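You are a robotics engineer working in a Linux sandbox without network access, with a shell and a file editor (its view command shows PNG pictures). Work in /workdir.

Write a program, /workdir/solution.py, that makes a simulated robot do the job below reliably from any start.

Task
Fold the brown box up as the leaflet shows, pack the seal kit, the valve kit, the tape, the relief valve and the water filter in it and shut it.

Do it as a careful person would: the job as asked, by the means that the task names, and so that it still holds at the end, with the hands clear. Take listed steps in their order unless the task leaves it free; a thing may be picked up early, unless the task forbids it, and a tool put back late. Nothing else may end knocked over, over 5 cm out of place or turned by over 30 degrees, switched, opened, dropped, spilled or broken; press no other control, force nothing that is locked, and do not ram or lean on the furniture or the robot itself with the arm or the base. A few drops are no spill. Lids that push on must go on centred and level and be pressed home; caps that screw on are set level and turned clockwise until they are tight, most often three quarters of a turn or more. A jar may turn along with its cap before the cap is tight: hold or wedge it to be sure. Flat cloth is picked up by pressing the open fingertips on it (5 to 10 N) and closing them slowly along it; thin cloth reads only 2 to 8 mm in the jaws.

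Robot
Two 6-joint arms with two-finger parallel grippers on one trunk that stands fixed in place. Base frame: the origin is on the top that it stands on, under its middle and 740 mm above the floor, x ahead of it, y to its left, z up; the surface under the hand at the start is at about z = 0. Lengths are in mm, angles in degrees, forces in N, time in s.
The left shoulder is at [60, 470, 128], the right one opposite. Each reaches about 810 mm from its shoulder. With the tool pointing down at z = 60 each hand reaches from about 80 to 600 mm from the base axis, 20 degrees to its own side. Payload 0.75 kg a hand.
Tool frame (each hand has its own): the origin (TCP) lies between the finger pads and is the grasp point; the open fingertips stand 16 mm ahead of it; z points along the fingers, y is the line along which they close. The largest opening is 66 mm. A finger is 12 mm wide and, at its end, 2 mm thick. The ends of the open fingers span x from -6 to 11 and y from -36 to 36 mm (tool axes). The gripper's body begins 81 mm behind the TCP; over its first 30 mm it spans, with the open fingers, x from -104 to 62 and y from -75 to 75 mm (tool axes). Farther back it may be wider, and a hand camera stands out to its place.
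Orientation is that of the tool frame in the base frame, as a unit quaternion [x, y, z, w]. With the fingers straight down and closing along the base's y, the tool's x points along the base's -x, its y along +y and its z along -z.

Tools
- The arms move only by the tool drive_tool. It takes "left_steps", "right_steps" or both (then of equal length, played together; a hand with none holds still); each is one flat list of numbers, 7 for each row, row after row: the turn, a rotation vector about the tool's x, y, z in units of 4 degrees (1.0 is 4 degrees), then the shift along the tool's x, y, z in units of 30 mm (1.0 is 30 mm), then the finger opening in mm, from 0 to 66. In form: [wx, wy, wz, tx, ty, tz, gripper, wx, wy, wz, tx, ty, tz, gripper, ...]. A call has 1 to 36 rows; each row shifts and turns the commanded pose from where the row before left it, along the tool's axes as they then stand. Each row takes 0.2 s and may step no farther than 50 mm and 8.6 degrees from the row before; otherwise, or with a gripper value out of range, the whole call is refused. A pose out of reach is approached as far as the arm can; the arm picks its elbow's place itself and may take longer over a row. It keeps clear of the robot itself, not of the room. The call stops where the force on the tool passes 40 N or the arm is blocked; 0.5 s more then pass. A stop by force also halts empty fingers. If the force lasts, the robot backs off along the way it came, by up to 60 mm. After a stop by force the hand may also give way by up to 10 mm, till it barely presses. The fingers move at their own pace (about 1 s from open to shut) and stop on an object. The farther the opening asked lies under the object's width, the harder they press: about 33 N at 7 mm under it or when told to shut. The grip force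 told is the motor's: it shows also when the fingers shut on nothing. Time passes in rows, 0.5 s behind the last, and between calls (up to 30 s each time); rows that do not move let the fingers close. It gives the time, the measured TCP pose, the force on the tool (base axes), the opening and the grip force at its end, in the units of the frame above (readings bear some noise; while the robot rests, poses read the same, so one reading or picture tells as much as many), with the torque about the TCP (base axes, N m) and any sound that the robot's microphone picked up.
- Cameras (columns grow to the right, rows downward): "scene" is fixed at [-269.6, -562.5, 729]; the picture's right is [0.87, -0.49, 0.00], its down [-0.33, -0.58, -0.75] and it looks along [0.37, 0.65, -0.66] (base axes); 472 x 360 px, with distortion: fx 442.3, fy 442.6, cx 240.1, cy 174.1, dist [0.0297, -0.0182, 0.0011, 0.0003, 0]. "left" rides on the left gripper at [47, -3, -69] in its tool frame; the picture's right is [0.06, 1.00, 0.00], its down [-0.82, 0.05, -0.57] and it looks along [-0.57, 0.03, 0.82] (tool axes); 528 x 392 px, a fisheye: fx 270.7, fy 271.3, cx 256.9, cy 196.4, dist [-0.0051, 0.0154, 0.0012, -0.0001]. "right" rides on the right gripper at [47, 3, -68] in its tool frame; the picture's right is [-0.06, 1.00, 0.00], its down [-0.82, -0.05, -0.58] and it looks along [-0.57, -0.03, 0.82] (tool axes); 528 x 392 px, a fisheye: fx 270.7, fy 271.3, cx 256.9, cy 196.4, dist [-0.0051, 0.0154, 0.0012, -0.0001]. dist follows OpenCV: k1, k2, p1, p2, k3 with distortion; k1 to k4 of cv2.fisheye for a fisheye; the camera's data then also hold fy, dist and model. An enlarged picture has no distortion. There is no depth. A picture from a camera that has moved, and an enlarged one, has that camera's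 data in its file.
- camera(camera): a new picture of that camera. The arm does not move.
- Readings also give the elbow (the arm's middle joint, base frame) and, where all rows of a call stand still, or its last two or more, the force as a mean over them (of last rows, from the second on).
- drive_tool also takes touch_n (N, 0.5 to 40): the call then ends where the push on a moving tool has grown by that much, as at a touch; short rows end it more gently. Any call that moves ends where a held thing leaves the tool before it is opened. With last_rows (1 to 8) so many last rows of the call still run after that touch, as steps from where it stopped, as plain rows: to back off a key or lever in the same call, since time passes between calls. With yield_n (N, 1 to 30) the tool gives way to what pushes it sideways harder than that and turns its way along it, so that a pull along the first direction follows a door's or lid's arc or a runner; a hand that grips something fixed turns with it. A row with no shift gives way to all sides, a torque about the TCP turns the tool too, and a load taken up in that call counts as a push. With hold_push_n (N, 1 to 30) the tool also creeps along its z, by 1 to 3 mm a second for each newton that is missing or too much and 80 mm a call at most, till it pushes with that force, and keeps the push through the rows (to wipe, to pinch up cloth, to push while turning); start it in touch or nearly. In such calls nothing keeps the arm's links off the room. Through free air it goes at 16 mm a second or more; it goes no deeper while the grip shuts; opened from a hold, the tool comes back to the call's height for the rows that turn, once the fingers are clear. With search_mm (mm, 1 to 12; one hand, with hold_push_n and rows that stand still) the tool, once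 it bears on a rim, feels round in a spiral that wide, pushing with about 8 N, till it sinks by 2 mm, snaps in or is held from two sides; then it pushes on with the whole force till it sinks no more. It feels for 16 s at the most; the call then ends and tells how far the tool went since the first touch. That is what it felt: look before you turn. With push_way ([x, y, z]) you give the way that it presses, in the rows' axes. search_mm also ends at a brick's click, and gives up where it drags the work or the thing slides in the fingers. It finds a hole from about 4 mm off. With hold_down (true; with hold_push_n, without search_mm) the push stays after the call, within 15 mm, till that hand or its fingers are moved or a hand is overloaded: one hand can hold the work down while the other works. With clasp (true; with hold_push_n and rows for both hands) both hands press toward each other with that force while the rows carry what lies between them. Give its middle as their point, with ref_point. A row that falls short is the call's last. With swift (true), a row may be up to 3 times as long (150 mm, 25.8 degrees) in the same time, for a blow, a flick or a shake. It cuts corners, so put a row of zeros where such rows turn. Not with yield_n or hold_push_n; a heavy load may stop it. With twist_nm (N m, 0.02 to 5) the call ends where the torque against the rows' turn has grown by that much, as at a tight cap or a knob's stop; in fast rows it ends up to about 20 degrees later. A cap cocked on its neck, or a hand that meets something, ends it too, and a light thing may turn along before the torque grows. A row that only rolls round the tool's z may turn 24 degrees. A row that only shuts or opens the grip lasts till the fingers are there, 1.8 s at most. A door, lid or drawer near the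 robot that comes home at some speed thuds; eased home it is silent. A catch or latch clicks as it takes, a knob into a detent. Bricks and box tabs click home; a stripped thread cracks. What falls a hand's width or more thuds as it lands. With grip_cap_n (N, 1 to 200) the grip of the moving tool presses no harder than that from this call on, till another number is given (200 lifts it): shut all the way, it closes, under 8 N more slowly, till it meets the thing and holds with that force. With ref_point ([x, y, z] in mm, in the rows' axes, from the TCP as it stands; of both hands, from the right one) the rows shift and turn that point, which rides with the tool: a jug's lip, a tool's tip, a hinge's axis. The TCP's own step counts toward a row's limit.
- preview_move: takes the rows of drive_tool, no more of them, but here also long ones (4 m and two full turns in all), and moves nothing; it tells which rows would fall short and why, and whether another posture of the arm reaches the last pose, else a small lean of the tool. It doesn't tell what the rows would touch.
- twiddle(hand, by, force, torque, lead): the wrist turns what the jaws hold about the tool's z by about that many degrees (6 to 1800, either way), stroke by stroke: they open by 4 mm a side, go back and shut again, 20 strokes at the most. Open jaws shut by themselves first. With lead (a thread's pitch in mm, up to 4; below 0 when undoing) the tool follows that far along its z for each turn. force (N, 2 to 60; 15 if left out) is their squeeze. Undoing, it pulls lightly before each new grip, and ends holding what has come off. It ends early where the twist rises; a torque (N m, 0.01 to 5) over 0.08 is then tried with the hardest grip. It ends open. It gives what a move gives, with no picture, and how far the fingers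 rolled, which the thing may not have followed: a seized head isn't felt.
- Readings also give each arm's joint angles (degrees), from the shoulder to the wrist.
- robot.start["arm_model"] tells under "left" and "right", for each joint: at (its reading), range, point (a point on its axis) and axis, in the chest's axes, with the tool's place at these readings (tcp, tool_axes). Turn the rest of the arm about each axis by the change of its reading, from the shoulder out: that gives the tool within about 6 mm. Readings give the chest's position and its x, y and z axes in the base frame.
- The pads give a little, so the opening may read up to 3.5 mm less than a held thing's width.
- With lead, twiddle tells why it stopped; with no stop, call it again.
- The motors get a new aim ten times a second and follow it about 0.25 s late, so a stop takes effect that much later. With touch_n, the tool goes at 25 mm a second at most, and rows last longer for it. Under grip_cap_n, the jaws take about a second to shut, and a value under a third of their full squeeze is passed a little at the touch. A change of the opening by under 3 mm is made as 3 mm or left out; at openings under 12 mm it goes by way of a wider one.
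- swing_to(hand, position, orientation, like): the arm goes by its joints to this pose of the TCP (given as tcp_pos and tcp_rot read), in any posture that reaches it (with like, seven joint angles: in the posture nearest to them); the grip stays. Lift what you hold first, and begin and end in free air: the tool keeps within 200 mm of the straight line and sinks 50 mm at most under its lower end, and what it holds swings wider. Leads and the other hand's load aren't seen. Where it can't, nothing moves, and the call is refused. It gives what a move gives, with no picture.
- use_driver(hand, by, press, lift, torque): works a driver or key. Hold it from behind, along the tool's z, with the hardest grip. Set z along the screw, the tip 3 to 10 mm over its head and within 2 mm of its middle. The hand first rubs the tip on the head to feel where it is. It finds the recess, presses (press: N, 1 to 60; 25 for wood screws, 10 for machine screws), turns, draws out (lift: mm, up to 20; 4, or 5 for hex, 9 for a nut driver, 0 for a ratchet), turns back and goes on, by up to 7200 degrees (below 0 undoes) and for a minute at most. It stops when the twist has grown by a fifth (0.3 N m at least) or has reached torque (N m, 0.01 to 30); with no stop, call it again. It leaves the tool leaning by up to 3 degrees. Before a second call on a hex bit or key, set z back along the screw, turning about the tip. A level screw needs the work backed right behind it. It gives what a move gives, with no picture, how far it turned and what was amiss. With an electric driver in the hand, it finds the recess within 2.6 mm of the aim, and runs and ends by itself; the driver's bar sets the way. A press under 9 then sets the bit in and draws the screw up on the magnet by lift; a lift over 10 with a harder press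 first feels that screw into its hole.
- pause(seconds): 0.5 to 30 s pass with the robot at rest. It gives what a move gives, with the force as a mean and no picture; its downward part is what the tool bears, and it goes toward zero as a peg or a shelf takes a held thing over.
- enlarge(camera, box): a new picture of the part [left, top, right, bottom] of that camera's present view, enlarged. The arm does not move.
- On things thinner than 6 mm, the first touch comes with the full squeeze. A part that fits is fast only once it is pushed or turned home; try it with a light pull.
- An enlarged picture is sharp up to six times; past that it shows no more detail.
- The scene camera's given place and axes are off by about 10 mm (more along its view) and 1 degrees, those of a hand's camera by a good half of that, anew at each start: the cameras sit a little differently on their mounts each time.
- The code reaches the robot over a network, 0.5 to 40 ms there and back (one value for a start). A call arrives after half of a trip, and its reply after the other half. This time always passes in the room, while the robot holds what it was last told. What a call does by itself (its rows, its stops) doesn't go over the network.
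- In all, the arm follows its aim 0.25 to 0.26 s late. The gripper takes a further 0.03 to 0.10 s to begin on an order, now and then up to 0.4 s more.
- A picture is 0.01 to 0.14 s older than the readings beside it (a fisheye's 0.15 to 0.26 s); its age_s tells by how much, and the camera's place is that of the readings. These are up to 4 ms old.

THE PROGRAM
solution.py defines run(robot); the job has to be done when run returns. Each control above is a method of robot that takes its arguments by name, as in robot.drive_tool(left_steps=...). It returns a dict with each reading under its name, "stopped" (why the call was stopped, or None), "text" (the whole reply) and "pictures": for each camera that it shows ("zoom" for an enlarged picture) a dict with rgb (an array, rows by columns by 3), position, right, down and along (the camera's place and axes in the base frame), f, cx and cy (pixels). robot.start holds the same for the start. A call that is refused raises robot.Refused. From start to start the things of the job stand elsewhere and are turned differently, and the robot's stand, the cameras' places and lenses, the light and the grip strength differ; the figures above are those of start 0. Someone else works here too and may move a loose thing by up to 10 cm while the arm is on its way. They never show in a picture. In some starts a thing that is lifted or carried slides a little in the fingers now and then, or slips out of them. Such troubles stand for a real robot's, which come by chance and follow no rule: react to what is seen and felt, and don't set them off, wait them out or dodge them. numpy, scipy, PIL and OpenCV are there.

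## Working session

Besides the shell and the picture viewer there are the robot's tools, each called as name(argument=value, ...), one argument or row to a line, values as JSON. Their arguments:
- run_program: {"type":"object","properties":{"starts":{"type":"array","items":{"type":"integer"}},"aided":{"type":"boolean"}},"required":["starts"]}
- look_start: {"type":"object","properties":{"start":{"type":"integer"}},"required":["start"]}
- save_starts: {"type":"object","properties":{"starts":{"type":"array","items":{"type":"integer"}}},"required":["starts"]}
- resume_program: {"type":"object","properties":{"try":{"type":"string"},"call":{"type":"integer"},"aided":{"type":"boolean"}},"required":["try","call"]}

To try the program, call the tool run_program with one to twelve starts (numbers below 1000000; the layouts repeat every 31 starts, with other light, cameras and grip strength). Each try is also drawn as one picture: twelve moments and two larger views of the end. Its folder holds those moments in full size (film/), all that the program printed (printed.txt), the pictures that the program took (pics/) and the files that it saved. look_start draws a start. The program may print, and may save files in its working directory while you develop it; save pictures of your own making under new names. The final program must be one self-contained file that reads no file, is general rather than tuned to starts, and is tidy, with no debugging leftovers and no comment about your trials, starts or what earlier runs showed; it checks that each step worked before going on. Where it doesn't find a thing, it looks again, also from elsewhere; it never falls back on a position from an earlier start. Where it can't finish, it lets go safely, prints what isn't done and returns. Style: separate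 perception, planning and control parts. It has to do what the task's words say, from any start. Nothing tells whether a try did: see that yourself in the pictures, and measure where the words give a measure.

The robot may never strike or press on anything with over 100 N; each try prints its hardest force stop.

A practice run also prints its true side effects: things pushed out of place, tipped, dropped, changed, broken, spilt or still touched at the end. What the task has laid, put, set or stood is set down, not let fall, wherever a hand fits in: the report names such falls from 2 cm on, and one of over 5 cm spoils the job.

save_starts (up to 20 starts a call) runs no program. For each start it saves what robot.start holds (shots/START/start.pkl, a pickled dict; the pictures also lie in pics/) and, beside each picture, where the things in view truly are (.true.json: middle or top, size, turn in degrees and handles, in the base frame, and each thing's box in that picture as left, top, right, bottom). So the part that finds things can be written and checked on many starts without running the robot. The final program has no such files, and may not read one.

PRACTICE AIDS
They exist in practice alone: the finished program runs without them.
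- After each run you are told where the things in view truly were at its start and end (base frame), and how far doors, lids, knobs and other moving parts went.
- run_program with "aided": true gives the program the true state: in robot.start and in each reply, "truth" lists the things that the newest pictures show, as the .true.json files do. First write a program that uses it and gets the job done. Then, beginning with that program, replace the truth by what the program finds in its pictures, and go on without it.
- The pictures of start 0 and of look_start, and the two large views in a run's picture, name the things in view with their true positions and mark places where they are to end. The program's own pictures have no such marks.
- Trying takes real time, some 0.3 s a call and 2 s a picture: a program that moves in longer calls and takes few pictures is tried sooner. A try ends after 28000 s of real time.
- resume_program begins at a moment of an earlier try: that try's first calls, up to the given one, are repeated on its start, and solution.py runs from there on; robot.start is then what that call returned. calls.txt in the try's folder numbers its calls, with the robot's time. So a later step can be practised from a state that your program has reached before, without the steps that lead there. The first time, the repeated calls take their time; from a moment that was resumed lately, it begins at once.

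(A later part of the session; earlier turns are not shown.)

```bash
cd /workdir && ls && wc -l src/*.py dev/*.py
```

```text
dev
dry.py
last.sh
log.sh
mk.sh
mont.py
old
pics
runs
shots
solution.py
src
start0
sub.py
view
  139 src/a_geometry.py
  181 src/b_models.py
  354 src/c_perception.py
  305 src/e_planning.py
  183 src/f_control.py
  144 src/g_cell.py
  170 src/h_job.py
   56 dev/ctl.py
   97 dev/dbg.py
    3 dev/e.py
   40 dev/fit0.py
   26 dev/kin.py
   98 dev/lib0.py
   16 dev/off.py
    2 dev/s2.py
 1814 total
```

```bash
cd /workdir && cat src/a_geometry.py src/b_models.py
```

```text
"""Folds a flat roll-front mailer box, packs five spares into it and shuts it.

The file has five parts: models (arm, hand and box), perception, planning, control and the job.
Lengths are in mm, angles in degrees, forces in N.
"""
import itertools
from dataclasses import dataclass, field, replace
from functools import cached_property

import cv2
import numpy as np
from scipy.optimize import least_squares, minimize
from scipy.spatial.distance import cdist
from scipy.spatial.transform import Rotation


class Trouble(Exception):
    """A step did not work."""


# ======================================================================================
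# Models
# ======================================================================================

X, Y, Z = np.eye(3)
ZERO = np.zeros(3)
DOWN = np.diag([-1.0, 1.0, -1.0])       # tool pointing down, closing along y
TIP = np.array([3.0, 0.0, 16.0])        # middle of the fingertips, in the tool frame
OPEN = 66.0


def vec(*values):
    return np.array(values, float)


def unit(v):
    v = np.asarray(v, float)
    return v / np.maximum(np.linalg.norm(v, axis=-1, keepdims=True), 1e-12)


def sin(degrees):
    return np.sin(np.radians(degrees))


def cos(degrees):
    return np.cos(np.radians(degrees))


def atan2(y, x):
    return np.degrees(np.arctan2(y, x))


def wrap(degrees, period=360.0):
    return (degrees + period / 2) % period - period / 2


def turn(axis, degrees):
    """Rotation matrices about a unit axis, one for each angle."""
    k = np.array([[0, -axis[2], axis[1]], [axis[2], 0, -axis[0]], [-axis[1], axis[0], 0]])
    degrees = np.asarray(degrees, float)[..., None, None]
    return np.eye(3) + sin(degrees) * k + (1 - cos(degrees)) * (k @ k)


def from_rotvec(degrees):
    return turn(unit(degrees), np.linalg.norm(degrees))


def to_rotvec(matrix):
    return np.degrees(Rotation.from_matrix(matrix).as_rotvec())


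class Kinematics:
    """Closed-form kinematics of one arm. All methods take arrays of poses or joint angles."""

    REAL_JOINTS = [0, 1, 3, 4, 5, 6]

    def __init__(self, model, chest):
        points = np.array(model["point"]) + chest
        upper = points[3] - points[1]
        mirror = np.sign(model["axis"][0][2])
        self.signs = vec(mirror, 1, 1, mirror, 1, mirror)
        ahead = turn(Z, mirror * model["at"][0]) @ X
        self.shoulder = points[1]
        self.upper = np.linalg.norm(upper)
        self.crook = atan2(upper @ ahead, upper[2]) - model["at"][1]
        self.fore = np.linalg.norm(points[5] - points[3])
        self.hand = np.linalg.norm(np.array(model["tcp"]) + chest - points[5])
        self.low, self.high = np.array(model["range"])[self.REAL_JOINTS].T
        self.low[2] = self.crook + 12       # keeps the elbow from locking straight

    def links(self, q):
        """Elbow, wrist, TCP, tool orientation and the six joint axes."""
        q1, q2, q3, q4, q5, q6 = np.moveaxis(np.asarray(q, float), -1, 0)
        waist = turn(Z, q1)
        forearm = waist @ turn(Y, q2 + q3) @ turn(Z, q4)
        tool = forearm @ turn(Y, q5) @ turn(Z, q6)
        elbow = self.shoulder + self.upper * (waist @ turn(Y, q2 + self.crook))[..., 2]
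        wrist = elbow + self.fore * forearm[..., 2]
        axes = np.stack([waist[..., 2], waist[..., 1], waist[..., 1],
                         forearm[..., 2], forearm[..., 1], tool[..., 2]], -2)
        return elbow, wrist, wrist + self.hand * tool[..., 2], tool, axes

    def forward(self, q):
        return self.links(q)[2:4]

    def inverse(self, tcp, tool, near=None):
        """Joint angles, elbow up and straight if out of reach. `near` picks the wrist's posture."""
        to_wrist = tcp - self.hand * tool[..., 2] - self.shoulder
        span = np.linalg.norm(to_wrist, axis=-1)
        stretch = (span ** 2 - self.upper ** 2 - self.fore ** 2) / (2 * self.upper * self.fore)
        bend = np.degrees(np.arccos(np.clip(stretch, -1, 1)))
        q1 = atan2(to_wrist[..., 1], to_wrist[..., 0])
        q2 = (atan2(np.hypot(to_wrist[..., 0], to_wrist[..., 1]), to_wrist[..., 2]) - self.crook
              - atan2(self.fore * sin(bend), self.upper + self.fore * cos(bend)))
        q3 = bend + self.crook
        rest = np.swapaxes(turn(Z, q1) @ turn(Y, q2 + q3), -1, -2) @ tool
        q = np.stack([q1, q2, q3, atan2(rest[..., 1, 2], rest[..., 0, 2]),
                      atan2(np.hypot(rest[..., 0, 2], rest[..., 1, 2]), rest[..., 2, 2]),
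                      atan2(rest[..., 2, 1], -rest[..., 2, 0])], -1)
        if near is None:
            return q
        flipped = wrap(q * vec(1, 1, 1, 1, -1, 1) + vec(0, 0, 0, 180, 0, 180))
        return np.where(np.abs(wrap(q[..., 3:4] - near[3])) > 90, flipped, q)

    def room(self, q):
        """Degrees left to the nearest joint limit; negative out of reach."""
        return np.minimum(q - self.low, self.high - q).min(-1)

    def torques(self, q, point, force):
        """Joint torques (N m) that make the hand push with `force` at `point` (tool frame)."""
        elbow, wrist, tcp, tool, axes = self.links(q)
        pivots = np.array([self.shoulder, self.shoulder, elbow, wrist, wrist, wrist])
        return np.cross(axes, tcp + tool @ point - pivots) @ force / 1000

    def weight_levers(self, q):
        """Lever (m) of gravity about each joint for the upper arm, forearm, tool z and tool x."""
        elbow, wrist, _, tool, axes = self.links(q)
        parts = np.array([elbow - self.shoulder, wrist - elbow, 100 * tool[:, 2], 100 * tool[:, 0]])
        return axes @ np.cross(parts, -Z).T / 1000


# Balls (x, y, z, radius) that cover the hand's body in the tool frame, and one finger's at gap 0.
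BODY_BALLS = np.array(
    [(0, y, -95, 22) for y in (-58, -29, 0, 29, 58)]
    + [(50, 0, -74, 14), (30, 0, -82, 12), (-82, 0, -103, 27), (-62, 0, -115, 24),
       (-35, 0, -110, 18), (-3, 0, -130, 27), (0, 0, -165, 35), (0, 0, -200, 38)], float)
FINGER_BALLS = np.array(
    [(3 - back / 22 + side * spread, 0.75 + 0.255 * min(back, 55), 16 - back, radius)
     for back, spread, radius in ((3, 3, 3), (9, 4, 4), (17, 4.5, 5.5), (28, 6.5, 7), (42, 9, 9),
                                  (56, 13, 11), (70, 14, 11), (86, 8, 12))
     for side in (-1, 1)])
LINK_BALLS = 12


def arm_balls(kinematics, q, gap):
    """Centres and radii of balls that cover the fingers, the hand and the arm, in this order."""
    finger = FINGER_BALLS + vec(0, gap / 2, 0, 0)
    hand = np.vstack([finger, finger * vec(1, -1, 1, 1), BODY_BALLS])
    elbow, wrist, tcp, tool, _ = kinematics.links(q)
    elbow, wrist = elbow[..., None, :], wrist[..., None, :]
    along = np.linspace(0.15, 1, 6)[:, None]
    centres = np.concatenate([tcp[..., None, :] + hand[:, :3] @ np.swapaxes(tool, -1, -2),
                              wrist + along * (elbow - wrist),
                              elbow + along * (kinematics.shoulder - elbow)], -2)
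    return centres, np.r_[hand[:, 3], np.full(6, 34.0), np.full(6, 45.0)]


CARD = 3.0          # thickness of the card


@dataclass(frozen=True)
class Panel:
    """A rigid part of the blank, in the flat blank's frame: x to its right, y toward its lid."""
    parent: str
    hinge: tuple            # a point of its crease
    outward: tuple          # direction from the crease across the panel
    outline: tuple

    @property
    def axis(self):
        return vec(self.outward[1], -self.outward[0], 0)

    @property
    def moment(self):
        """What it takes to fold the crease, in N mm."""
        return 1.7 * np.ptp(np.array(self.outline) @ self.axis[:2])

    def spot(self, out, along, z=0.0):
        """A point so far out from the crease and along it; z is 0 on the outer face."""
        return vec(*self.hinge, z) + out * vec(*self.outward, 0) + along * self.axis

    def width(self, along):
        outs = np.arange(1, 160, 0.5)
        return outs[(outline_distance(self.outline, self.spot(outs[:, None], along)) > 0).argmax()] - 0.25


def make_panels():
    def whole(half):
        return tuple(half) + tuple((-x, y) for x, y in reversed(half))

    panels = {
        "base": Panel("", (0, 0), (0, 1), whole([(106.5, -81.5), (106.5, 81.5)])),
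        "front": Panel("base", (0, -81.5), (0, -1), whole([(108, -134.6), (108, -81.5)])),
        "rim": Panel("front", (0, -134.6), (0, -1), whole([(103.5, -141.5), (103.5, -134.6)])),
        "inner": Panel("rim", (0, -141.5), (0, -1), whole(
            [(41.5, -192.1), (44, -195.1), (73.5, -195.1), (76.5, -192.1), (100.3, -192.1),
             (103.4, -141.5)])),
        "back": Panel("base", (0, 81.5), (0, 1), whole([(106.2, 81.5), (106.2, 134.6)])),
        "lid": Panel("back", (0, 134.6), (0, 1), whole([(102.3, 134.6), (102.3, 287.7)])),
        "flap": Panel("lid", (0, 287.7), (0, 1), whole([(96.5, 287.7), (85, 332)])),
    }
    side = [(106.5, -78.5), (159.5, -78.5), (159.5, 78.5), (106.5, 78.5)]
    ear = [(110, 78.5), (157.5, 78.5), (157.5, 118.3), (147.5, 137.7), (110, 137.7)]
    wing = [(102.3, 141.2), (111, 143), (119.3, 148.3), (128.3, 158), (137.8, 172.5), (146.6, 190),
            (146.6, 263.3), (102.3, 280.6)]
    for name, s in (("right", 1), ("left", -1)):
        panels[f"{name} side"] = Panel(
            "base", (s * 106.5, 0), (s, 0), tuple((s * x, y) for x, y in side))
        panels[f"{name} wing"] = Panel(
            "lid", (s * 102.3, 215), (s, 0), tuple((s * x, y) for x, y in wing))
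        for end, e in (("back", 1), ("front", -1)):
            panels[f"{name} {end} ear"] = Panel(
                f"{name} side", (s * 134, e * 78.5), (0, e), tuple((s * x, e * y) for x, y in ear))
    return panels


PANELS = make_panels()
HINGES = [name for name in PANELS if name != "base"]
SLOTS = [((s * 40.3, -77.3), (s * 77.2, -77.3), (s * 77.2, -72.7), (s * 40.3, -72.7)) for s in (1, -1)]


def outline_distance(outline, points):
    """Distance of points in a plane from a polygon's border, negative inside."""
    start = np.array(outline)
    step = np.roll(start, -1, 0) - start
    dx, dy = points[..., None, 0] - start[:, 0], points[..., None, 1] - start[:, 1]
    share = np.clip((dx * step[:, 0] + dy * step[:, 1]) / (step ** 2).sum(1), 0, 1)
    distance = np.hypot(dx - share * step[:, 0], dy - share * step[:, 1]).min(-1)
    crossed = ((dy < 0) != (dy < step[:, 1])) & ((dx * step[:, 1] - dy * step[:, 0]) * step[:, 1] < 0)
    return np.where(crossed.sum(-1) % 2, -distance, distance)


@dataclass(frozen=True)
class Placed:
    """Something that stands on the table."""
    x: float
    y: float
    yaw: float

    @property
    def axes(self):
        return turn(Z, self.yaw)

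    def at(self, x, y, z):
        """A point of its own frame, in the base frame."""
        return vec(self.x, self.y, 0) + self.axes @ vec(x, y, z)

    def local(self, points):
        return (points - vec(self.x, self.y, 0)) @ self.axes


@dataclass(frozen=True)
class Box(Placed):
    """Where the box stands, how far each crease is folded and how far its front is tipped up."""
    angles: dict = field(default_factory=lambda: dict.fromkeys(HINGES, 0.0))
    tip: float = 0.0
    z: float = 0.0

    def folded(self, angles):
        return replace(self, angles={**self.angles, **angles})

    def tipped(self, by, about):
        """The box rocked on the crease of the panel `about`."""
        crease = vec(*PANELS[about].hinge, CARD / 2)
        box = replace(self, tip=self.tip + by)
        return box.moved(self.point(about, crease) - box.point(about, crease))

    def moved(self, shift):
        return replace(self, x=self.x + shift[0], y=self.y + shift[1], z=self.z + shift[2])

    @cached_property
    def frames(self):
        """For each panel the rotation and shift from the flat blank's frame to the base frame."""
        pivot, tipped = vec(*PANELS["back"].hinge, CARD / 2), self.axes @ turn(X, -self.tip)
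        frames = {"base": (tipped, self.at(*pivot) + self.z * Z - tipped @ pivot)}
        for name in HINGES:
            panel = PANELS[name]
            rotation, shift = frames[panel.parent]
            own = rotation @ turn(panel.axis, self.angles[name])
            frames[name] = own, shift + (rotation - own) @ vec(*panel.hinge, CARD / 2)
        return frames

    def point(self, panel, flat):
        """Where a point of the flat blank is now."""
        rotation, shift = self.frames[panel]
        return flat @ rotation.T + shift

    def directions(self, panel):
        """Away from the panel's crease, and out of its inner face."""
        rotation = self.frames[panel][0]
        return rotation @ vec(*PANELS[panel].outward, 0), rotation[:, 2]

    def distance(self, points, panels=PANELS):
        """Distance of points from the card."""
        nearest = np.full(points.shape[:-1], 1e3)
        for name in panels:
            rotation, shift = self.frames[name]
            corners = np.array(PANELS[name].outline)
            low, high = vec(*corners.min(0), 0), vec(*corners.max(0), CARD)
            nearest = np.minimum(nearest, block_distance((points - shift) @ rotation, low, high))
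        return nearest


def block_distance(points, low, high):
    beyond = np.maximum(low - points, points - high)
    return np.sqrt((np.maximum(beyond, 0) ** 2).sum(-1)) + np.minimum(beyond.max(-1), 0)


LEAFLET = vec(210, 96, 265)     # half width, half depth and height of the leaning leaflet
BOARD = vec(150, 110, 36)       # half length, half width and height of the board with the spares
```

```bash
cd /workdir && cat src/e_planning.py
```

```text
# ======================================================================================
# Planning
# ======================================================================================

AMPLE = 18.0        # more free space than this round an arm counts for nothing


@dataclass(frozen=True)
class Aim:
    """The tool's point `contact` is to be at `point`, pushing with `force`; gap None keeps the grip."""
    point: np.ndarray
    tool: np.ndarray
    gap: float = None
    force: np.ndarray = field(default_factory=ZERO.copy)
    contact: np.ndarray = field(default_factory=TIP.copy)
    speed: float = None

    @property
    def tcp(self):
        return self.point - self.tool @ self.contact

    def moved(self, shift, **changes):
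        """The same aim shifted, and without force or speed of its own unless they are given."""
        return replace(self, **{"point": self.point + shift, "force": ZERO, "speed": None, **changes})


def posture(roll, lean=0.0, toward=0.0):
    """The downward tool, rolled about the vertical, its fingers then leant toward a bearing."""
    return turn(turn(Z, toward) @ -Y, lean) @ turn(Z, roll) @ DOWN


def segment_distance(points, start, end):
    share = np.clip((points - start) @ (end - start) / ((end - start) ** 2).sum(), 0, 1)
    return np.linalg.norm(points - start - share[..., None] * (end - start), axis=-1)


@dataclass
class Room:
    """What stands on the table, as far as it is known."""
    shoulders: list
    box: Box = None
    leaflet: Placed = None
    board: Placed = None

    def distance(self, points):
        """Distance from everything that must not be touched: camera mast, leaflet and spares."""
        return np.minimum.reduce([
            self.things_distance(points), segment_distance(points, vec(0, 0, 60), vec(-170, 0, 700)) - 27,
            np.maximum(np.hypot(points[..., 0], points[..., 1]) - 48, points[..., 2] - 55)])

    def things_distance(self, points):
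        nearest = np.full(points.shape[:-1], 1e3)
        if self.leaflet:
            local = self.leaflet.local(points)
            face = (local - vec(0, -LEAFLET[1], 0)) @ unit(vec(0, -LEAFLET[2], 2 * LEAFLET[1]))
            nearest = np.minimum(nearest, np.maximum(block_distance(local, LEAFLET * vec(-1, -1, 0), LEAFLET), face))
        if self.board:
            nearest = np.minimum(nearest, block_distance(self.board.local(points), BOARD * vec(-1, -1, 0), BOARD))
        return nearest

    def plinth_distance(self, points):
        """Distance from the arms' own turrets and base plates."""
        nearest = np.full(points.shape[:-1], 1e3)
        for shoulder in self.shoulders:
            local = points - shoulder * vec(1, 1, 0)
            nearest = np.minimum.reduce([
                nearest, segment_distance(local, ZERO, shoulder * Z) - 66,
                np.maximum(np.hypot(local[..., 0], local[..., 1]) - 108, local[..., 2] - 20),
                block_distance(local, vec(-200, -55, 0), vec(0, 55, 65))])
        return nearest


class Planner:
    """Finds postures and ways for one arm among the things on the table and the other arm."""

    def __init__(self, arm, room, other_balls=None):
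        self.arm, self.room, self.other_balls = arm, room, other_balls

    def clearance(self, q, gap, box=None, spared=None):
        """Free space round the arm for each row of joint angles.

        With `spared`, the fingers are at work: they may touch the table and all panels but those.
        """
        centres, radii = self.arm.balls(np.atleast_2d(q), gap)
        box, fingers = box or self.room.box, 2 * len(FINGER_BALLS)
        free = np.minimum(centres[..., 2], box.distance(centres))
        if spared is not None:
            free[:, :fingers] = box.distance(centres[:, :fingers], spared) + 8
        free = np.minimum(free, self.room.distance(centres))
        free[:, :-LINK_BALLS] = np.minimum(free, self.room.plinth_distance(centres))[:, :-LINK_BALLS]
        if self.other_balls:
            between = cdist(centres.reshape(-1, 3), self.other_balls[0]) - self.other_balls[1]
            free = np.minimum(free, between.min(1).reshape(free.shape) - 5)
        return (free - radii).min(1)

    def ease(self, q):
        """For each row of joint angles, a penalty for awkward joints, in mm of free space."""
        room = self.arm.kinematics.room(q)
        awkward = np.maximum(12 - room, 0) + np.maximum(30 - q[:, 4], 0) + np.maximum(50 - q[:, 2], 0)
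        return np.where((room < 2) | (q[:, 4] < 12), -100.0, -0.2 * awkward - 0.01 * np.abs(q[:, 3]))

    def assess(self, motions, boxes, spared=()):
        """For motions of equally many aims: their merits, and the balls that the arm sweeps."""
        count = len(motions[0])
        q = self.arm.joints_for([aim for motion in motions for aim in motion])
        merits = self.ease(q).reshape(-1, count).min(1)
        q = q.reshape(-1, count, 6)
        merits -= 100 * (np.abs(np.diff(q, axis=1)).max((1, 2), initial=0) > 120)
        merits -= 0.01 * np.abs(q[:, 0] - self.arm.q).sum(1)
        free, swept = np.full(len(motions), AMPLE), []
        for k, aim in enumerate(motions[0]):
            gap = self.arm.gap if aim.gap is None else aim.gap
            for box in boxes:
                free = np.minimum(free, self.clearance(q[:, k], gap, box, spared))
            swept.append(self.arm.balls(q[:, k], gap))
        return merits + free, np.concatenate([c for c, _ in swept], 1), np.concatenate([r for _, r in swept])

    def route(self, goal, gap):
        """Joint angles to pass through on a free way to the goal, or None."""
        start = self.arm.q
        if self.clearance(goal, gap)[0] < -3:
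            return None
        needed = min(25.0, self.clearance([start, goal], gap).min() - 2)
        random = np.random.default_rng(0)
        ways = [[start, goal]]
        lifts = (0, 40, 90, 160, 240)
        for before, after in itertools.product(lifts, lifts):
            ways.append([start, self.raised(start, before), self.raised(goal, after), goal])
        for _ in range(150):
            middle = self.raised((start + goal) / 2, 120) + random.normal(size=6) * vec(20, 25, 25, 15, 25, 30)
            ways.append([start, self.raised(start, random.uniform(0, 120)), middle,
                         self.raised(goal, random.uniform(0, 120)), goal])
        ways.sort(key=lambda way: np.linalg.norm(np.diff(way, axis=0) * vec(1, 1, 1, .3, .4, .2), axis=1).sum())
        best, most = None, -np.inf
        for way in ways:
            q = np.vstack([np.linspace(a, b, 2 + int(np.abs((b - a) * vec(1, 1, 1, .5, .5, .3)).max() / 2.5))
                           for a, b in zip(way, way[1:])])
            if self.arm.kinematics.room(q).min() < min(0, self.arm.kinematics.room(start)):
                continue
            if self.clearance(q[::5], gap).min() > most and self.clearance(q, gap).min() > most:
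                best, most = way, self.clearance(q, gap).min()
                if most >= needed:
                    break
        return best if most >= min(needed, 4) else None

    def raised(self, q, height):
        """The same wrist angles with the wrist so much higher."""
        tcp, tool = self.arm.kinematics.forward(q)
        higher = self.arm.kinematics.inverse(tcp + height * Z, tool, q)
        if self.arm.kinematics.room(higher) > 2 and higher[4] > 12:
            return higher
        return q - vec(0, height / 10, 0, 0, 0, 0)

    def lookouts(self, mount, targets, distances, count=400):
        """Free postures from which the hand's camera sees one of the targets."""
        random = np.random.default_rng(1)
        place, axes = mount
        gaze = axes @ unit(vec(0, -0.3, 1))     # above the fingers, which fill the picture's foot
        aims = []
        for _ in range(count):
            target = targets[random.integers(len(targets))]
            away = target - self.arm.kinematics.shoulder
            bearing = atan2(away[1], away[0])
            tool = posture(bearing + random.uniform(-110, 110), random.uniform(0, 50),
                           bearing + random.uniform(-130, 130))
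            aims.append(Aim(target, tool, contact=place + random.uniform(*distances) * gaze))
        q = self.arm.joints_for(aims)
        steep = np.array([(aim.tool @ gaze)[2] < -0.6 for aim in aims])
        q = q[steep & (self.arm.kinematics.room(q) > 10) & (q[:, 4] > 22) & (np.abs(q[:, 3]) < 70)]
        return q[self.clearance(q, OPEN) > 40] if len(q) else q


def spread_out(postures, count):
    """So many of the postures as unlike each other as can be, in the order of their roll."""
    scaled = postures * vec(2, 2, 2, 1.5, 1.5, 0.5)
    chosen = [np.linalg.norm(scaled - scaled.mean(0), axis=1).argmin()]
    while len(chosen) < min(count, len(postures)):
        chosen.append(cdist(scaled, scaled[chosen]).min(1).argmax())
    return sorted(postures[chosen], key=lambda q: q[5])


def best_pair(first, second):
    """Indices of the best motions of two arms that keep clear of each other, given `assess` of each."""
    (merits, centres, radii), (other_merits, other_centres, other_radii) = first, second
    others = np.argsort(-other_merits)[:300]
    best = -np.inf, 0, 0
    for index in np.argsort(-merits)[:12]:
        apart = (cdist(other_centres[others].reshape(-1, 3), centres[index]) - radii).min(1)
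        apart = np.minimum((apart.reshape(len(others), -1) - other_radii).min(1) - 5, AMPLE)
        parts = np.array([np.full(len(others), merits[index]), other_merits[others], apart])
        total = parts.min(0) + 0.3 * (parts.mean(0) - parts.min(0))
        best = max(best, (total.max(), index, others[total.argmax()]))
    note("pair", round(best[0], 1), round(merits[best[1]], 1), round(other_merits[best[2]], 1))
    if best[0] < 1:
        raise Trouble("the hands have no room to work together")
    return best[1:]


def facing(fingers, closing):
    """The tool whose fingers point one way and close along another."""
    return np.column_stack([np.cross(closing, fingers), closing, fingers])


def across(box, panel, lean, side):
    """The tool that closes across a panel's crease, its fingers leaning toward the box's middle."""
    outward = box.axes @ vec(*PANELS[panel].outward, 0)
    return facing(-Z * cos(lean) - outward * sin(lean), side * (outward * cos(lean) - Z * sin(lean)))


def pressing_aims(box, panel, spots, shoulder):
    """Ways to press a panel down with both open fingertips at one of the spots."""
    aims = []
    for spot, lean, aside, roll in itertools.product(spots, (10, 22, 34, 46), (-40, -20, 0, 20, 40), (0, 180)):
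        point = box.point(panel, spot) + 4.75 * sin(lean) * Z
        toward = atan2(*(point - shoulder)[1::-1]) + aside
        aims.append(Aim(point, posture(toward + roll, lean, toward), OPEN))
    return aims


def lifting_aims(box, crease, panel, along, side, height, squeeze):
    """One open finger is set on the table at a panel's edge, pressed against it and taken up with it."""
    tool, contact = across(box, panel, 12, side), TIP + side * OPEN / 2 * Y
    edge = PANELS[panel].spot(PANELS[panel].width(along), along)
    start, outward = box.point(panel, edge), box.axes @ vec(*PANELS[panel].outward, 0)
    lever = (edge - PANELS[crease].spot(0, 0)) @ vec(*PANELS[crease].outward, 0)
    down = Aim(start * vec(1, 1, 0), tool, OPEN, -10 * Z - squeeze * outward, contact, 10)
    aims = [down.moved(6 * outward, force=-10 * Z, speed=15), down]
    for rise in np.linspace(0, height, 9)[1:]:
        bend = np.degrees(np.arcsin(rise / lever))
        bent = box.folded({crease: box.angles[crease] + bend})
        out, inner = bent.directions(panel)
        force = min(1, bend / 20) * 0.8 * PANELS[crease].moment / lever * inner - squeeze * out
        aims.append(replace(down, point=bent.point(panel, edge) - start * Z, force=force, speed=15))
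    return aims


def pushing_aim(box, panel, along, side, lean, overlap, push=0.0, squeeze=0.0):
    """Shut fingers behind a panel's free edge, their tips `overlap` beyond it."""
    tool = across(box, panel, lean, side)
    out, inner = box.directions(panel)
    face = -tool[:, 2] * cos(22) - side * tool[:, 1] * sin(22)
    edge = box.point(panel, PANELS[panel].spot(PANELS[panel].width(along), along))
    up = face if face @ inner > 0 else out
    if up[2] > 0:
        overlap = min(overlap, (edge[2] - 1) / up[2])
    return Aim(edge - overlap * up, tool, 0.0, push * inner - squeeze * out, TIP - 1.3 * side * Y)


def folding_aims(box, panel, along, side, angle, lean=20):
    """Shut fingers take a panel from where it stands round to the angle."""
    start, push = box.angles[panel], PANELS[panel].moment / (PANELS[panel].width(along) - 10)
    return [pushing_aim(box.folded({panel: a}), panel, along, side, lean, 14,
                        push * min(1, (a - start) / 25), max(0, 7 - a / 9))
            for a in np.linspace(start, angle, 10)]


def ear_aims(box, ear, tool, angle):
    """Shut fingers, dipped behind a standing ear's top edge, take it round to the angle."""
    wall, start = PANELS[ear].parent, box.angles[ear]
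    top = PANELS[ear].spot(36, 0) + 23.5 * vec(*PANELS[wall].outward, 0)
    aims = []
    for a in np.linspace(start, angle, 9):
        share = min(1, (a - start) / 30)
        bent = box.folded({ear: a, wall: box.angles[wall] + share * (91 - box.angles[wall])})
        inner = bent.directions(ear)[1]
        aims.append(Aim(bent.point(ear, top) - 11 * inner, tool, 0.0, 2 * share * inner, TIP - 16 * Z))
    return [aims[0].moved(-7 * box.directions(ear)[1])] + aims


def pinching_aims(box, panel, alongs, depth):
    """Ways to take a wall between the fingers from its free edge."""
    out, inner = box.directions(panel)
    return [Aim(box.point(panel, PANELS[panel].spot(PANELS[panel].width(along) - depth, along, CARD / 2)),
                facing(turn(inner, lean) @ -out, side * inner), 26.0)
            for along, lean, side in itertools.product(alongs, (0, -15, 15, -30, 30), (1, -1))]


def carried(aim, box, there):
    """The aim of a hand that holds the box, once the box has got there."""
    (rotation, shift), (new_rotation, new_shift) = box.frames["base"], there.frames["base"]
    change = new_rotation @ rotation.T
    return Aim(change @ (aim.point - shift) + new_shift, change @ aim.tool, aim.gap, contact=aim.contact)


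def berth(room, wish, rising, spots=()):
    """A place near the wished one where the box is clear of things.

    Flat card slides under the robot's feet: only the `rising` panels and the fingers' `spots`
    (base frame) have to be clear of those.
    """
    points = np.vstack([EDGES.place(wish)[0][::5], *spots, wish.point("base", vec(108, -83, 0)),
                        wish.point("base", vec(-108, -83, 0))])
    high = np.ones(len(points), bool)
    high[:len(EDGES.panel[::5])] = np.isin(np.array(list(PANELS))[EDGES.panel[::5]], rising)
    changes = np.array(list(itertools.product(range(-42, 43, 6), range(-60, 61, 6), range(-12, 13, 4))), float)
    middle = wish.at(0, 0, 0)
    places = (np.einsum("nij,pj->npi", turn(Z, changes[:, 2]), points - middle)
              + middle + (changes * vec(1, 1, 0))[:, None])
    free = np.minimum.reduce([room.things_distance(places).min(1), room.distance(places[:, high]).min(1),
                              room.plinth_distance(places[:, high]).min(1)])
    best = (np.minimum(free, 14) - 0.05 * np.linalg.norm(changes * vec(1, 1, 3), axis=1)).argmax()
    note("berth", changes[best], round(free[best]))
    return replace(wish.moved(changes[best] * vec(1, 1, 0)), yaw=wish.yaw + changes[best, 2])
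```

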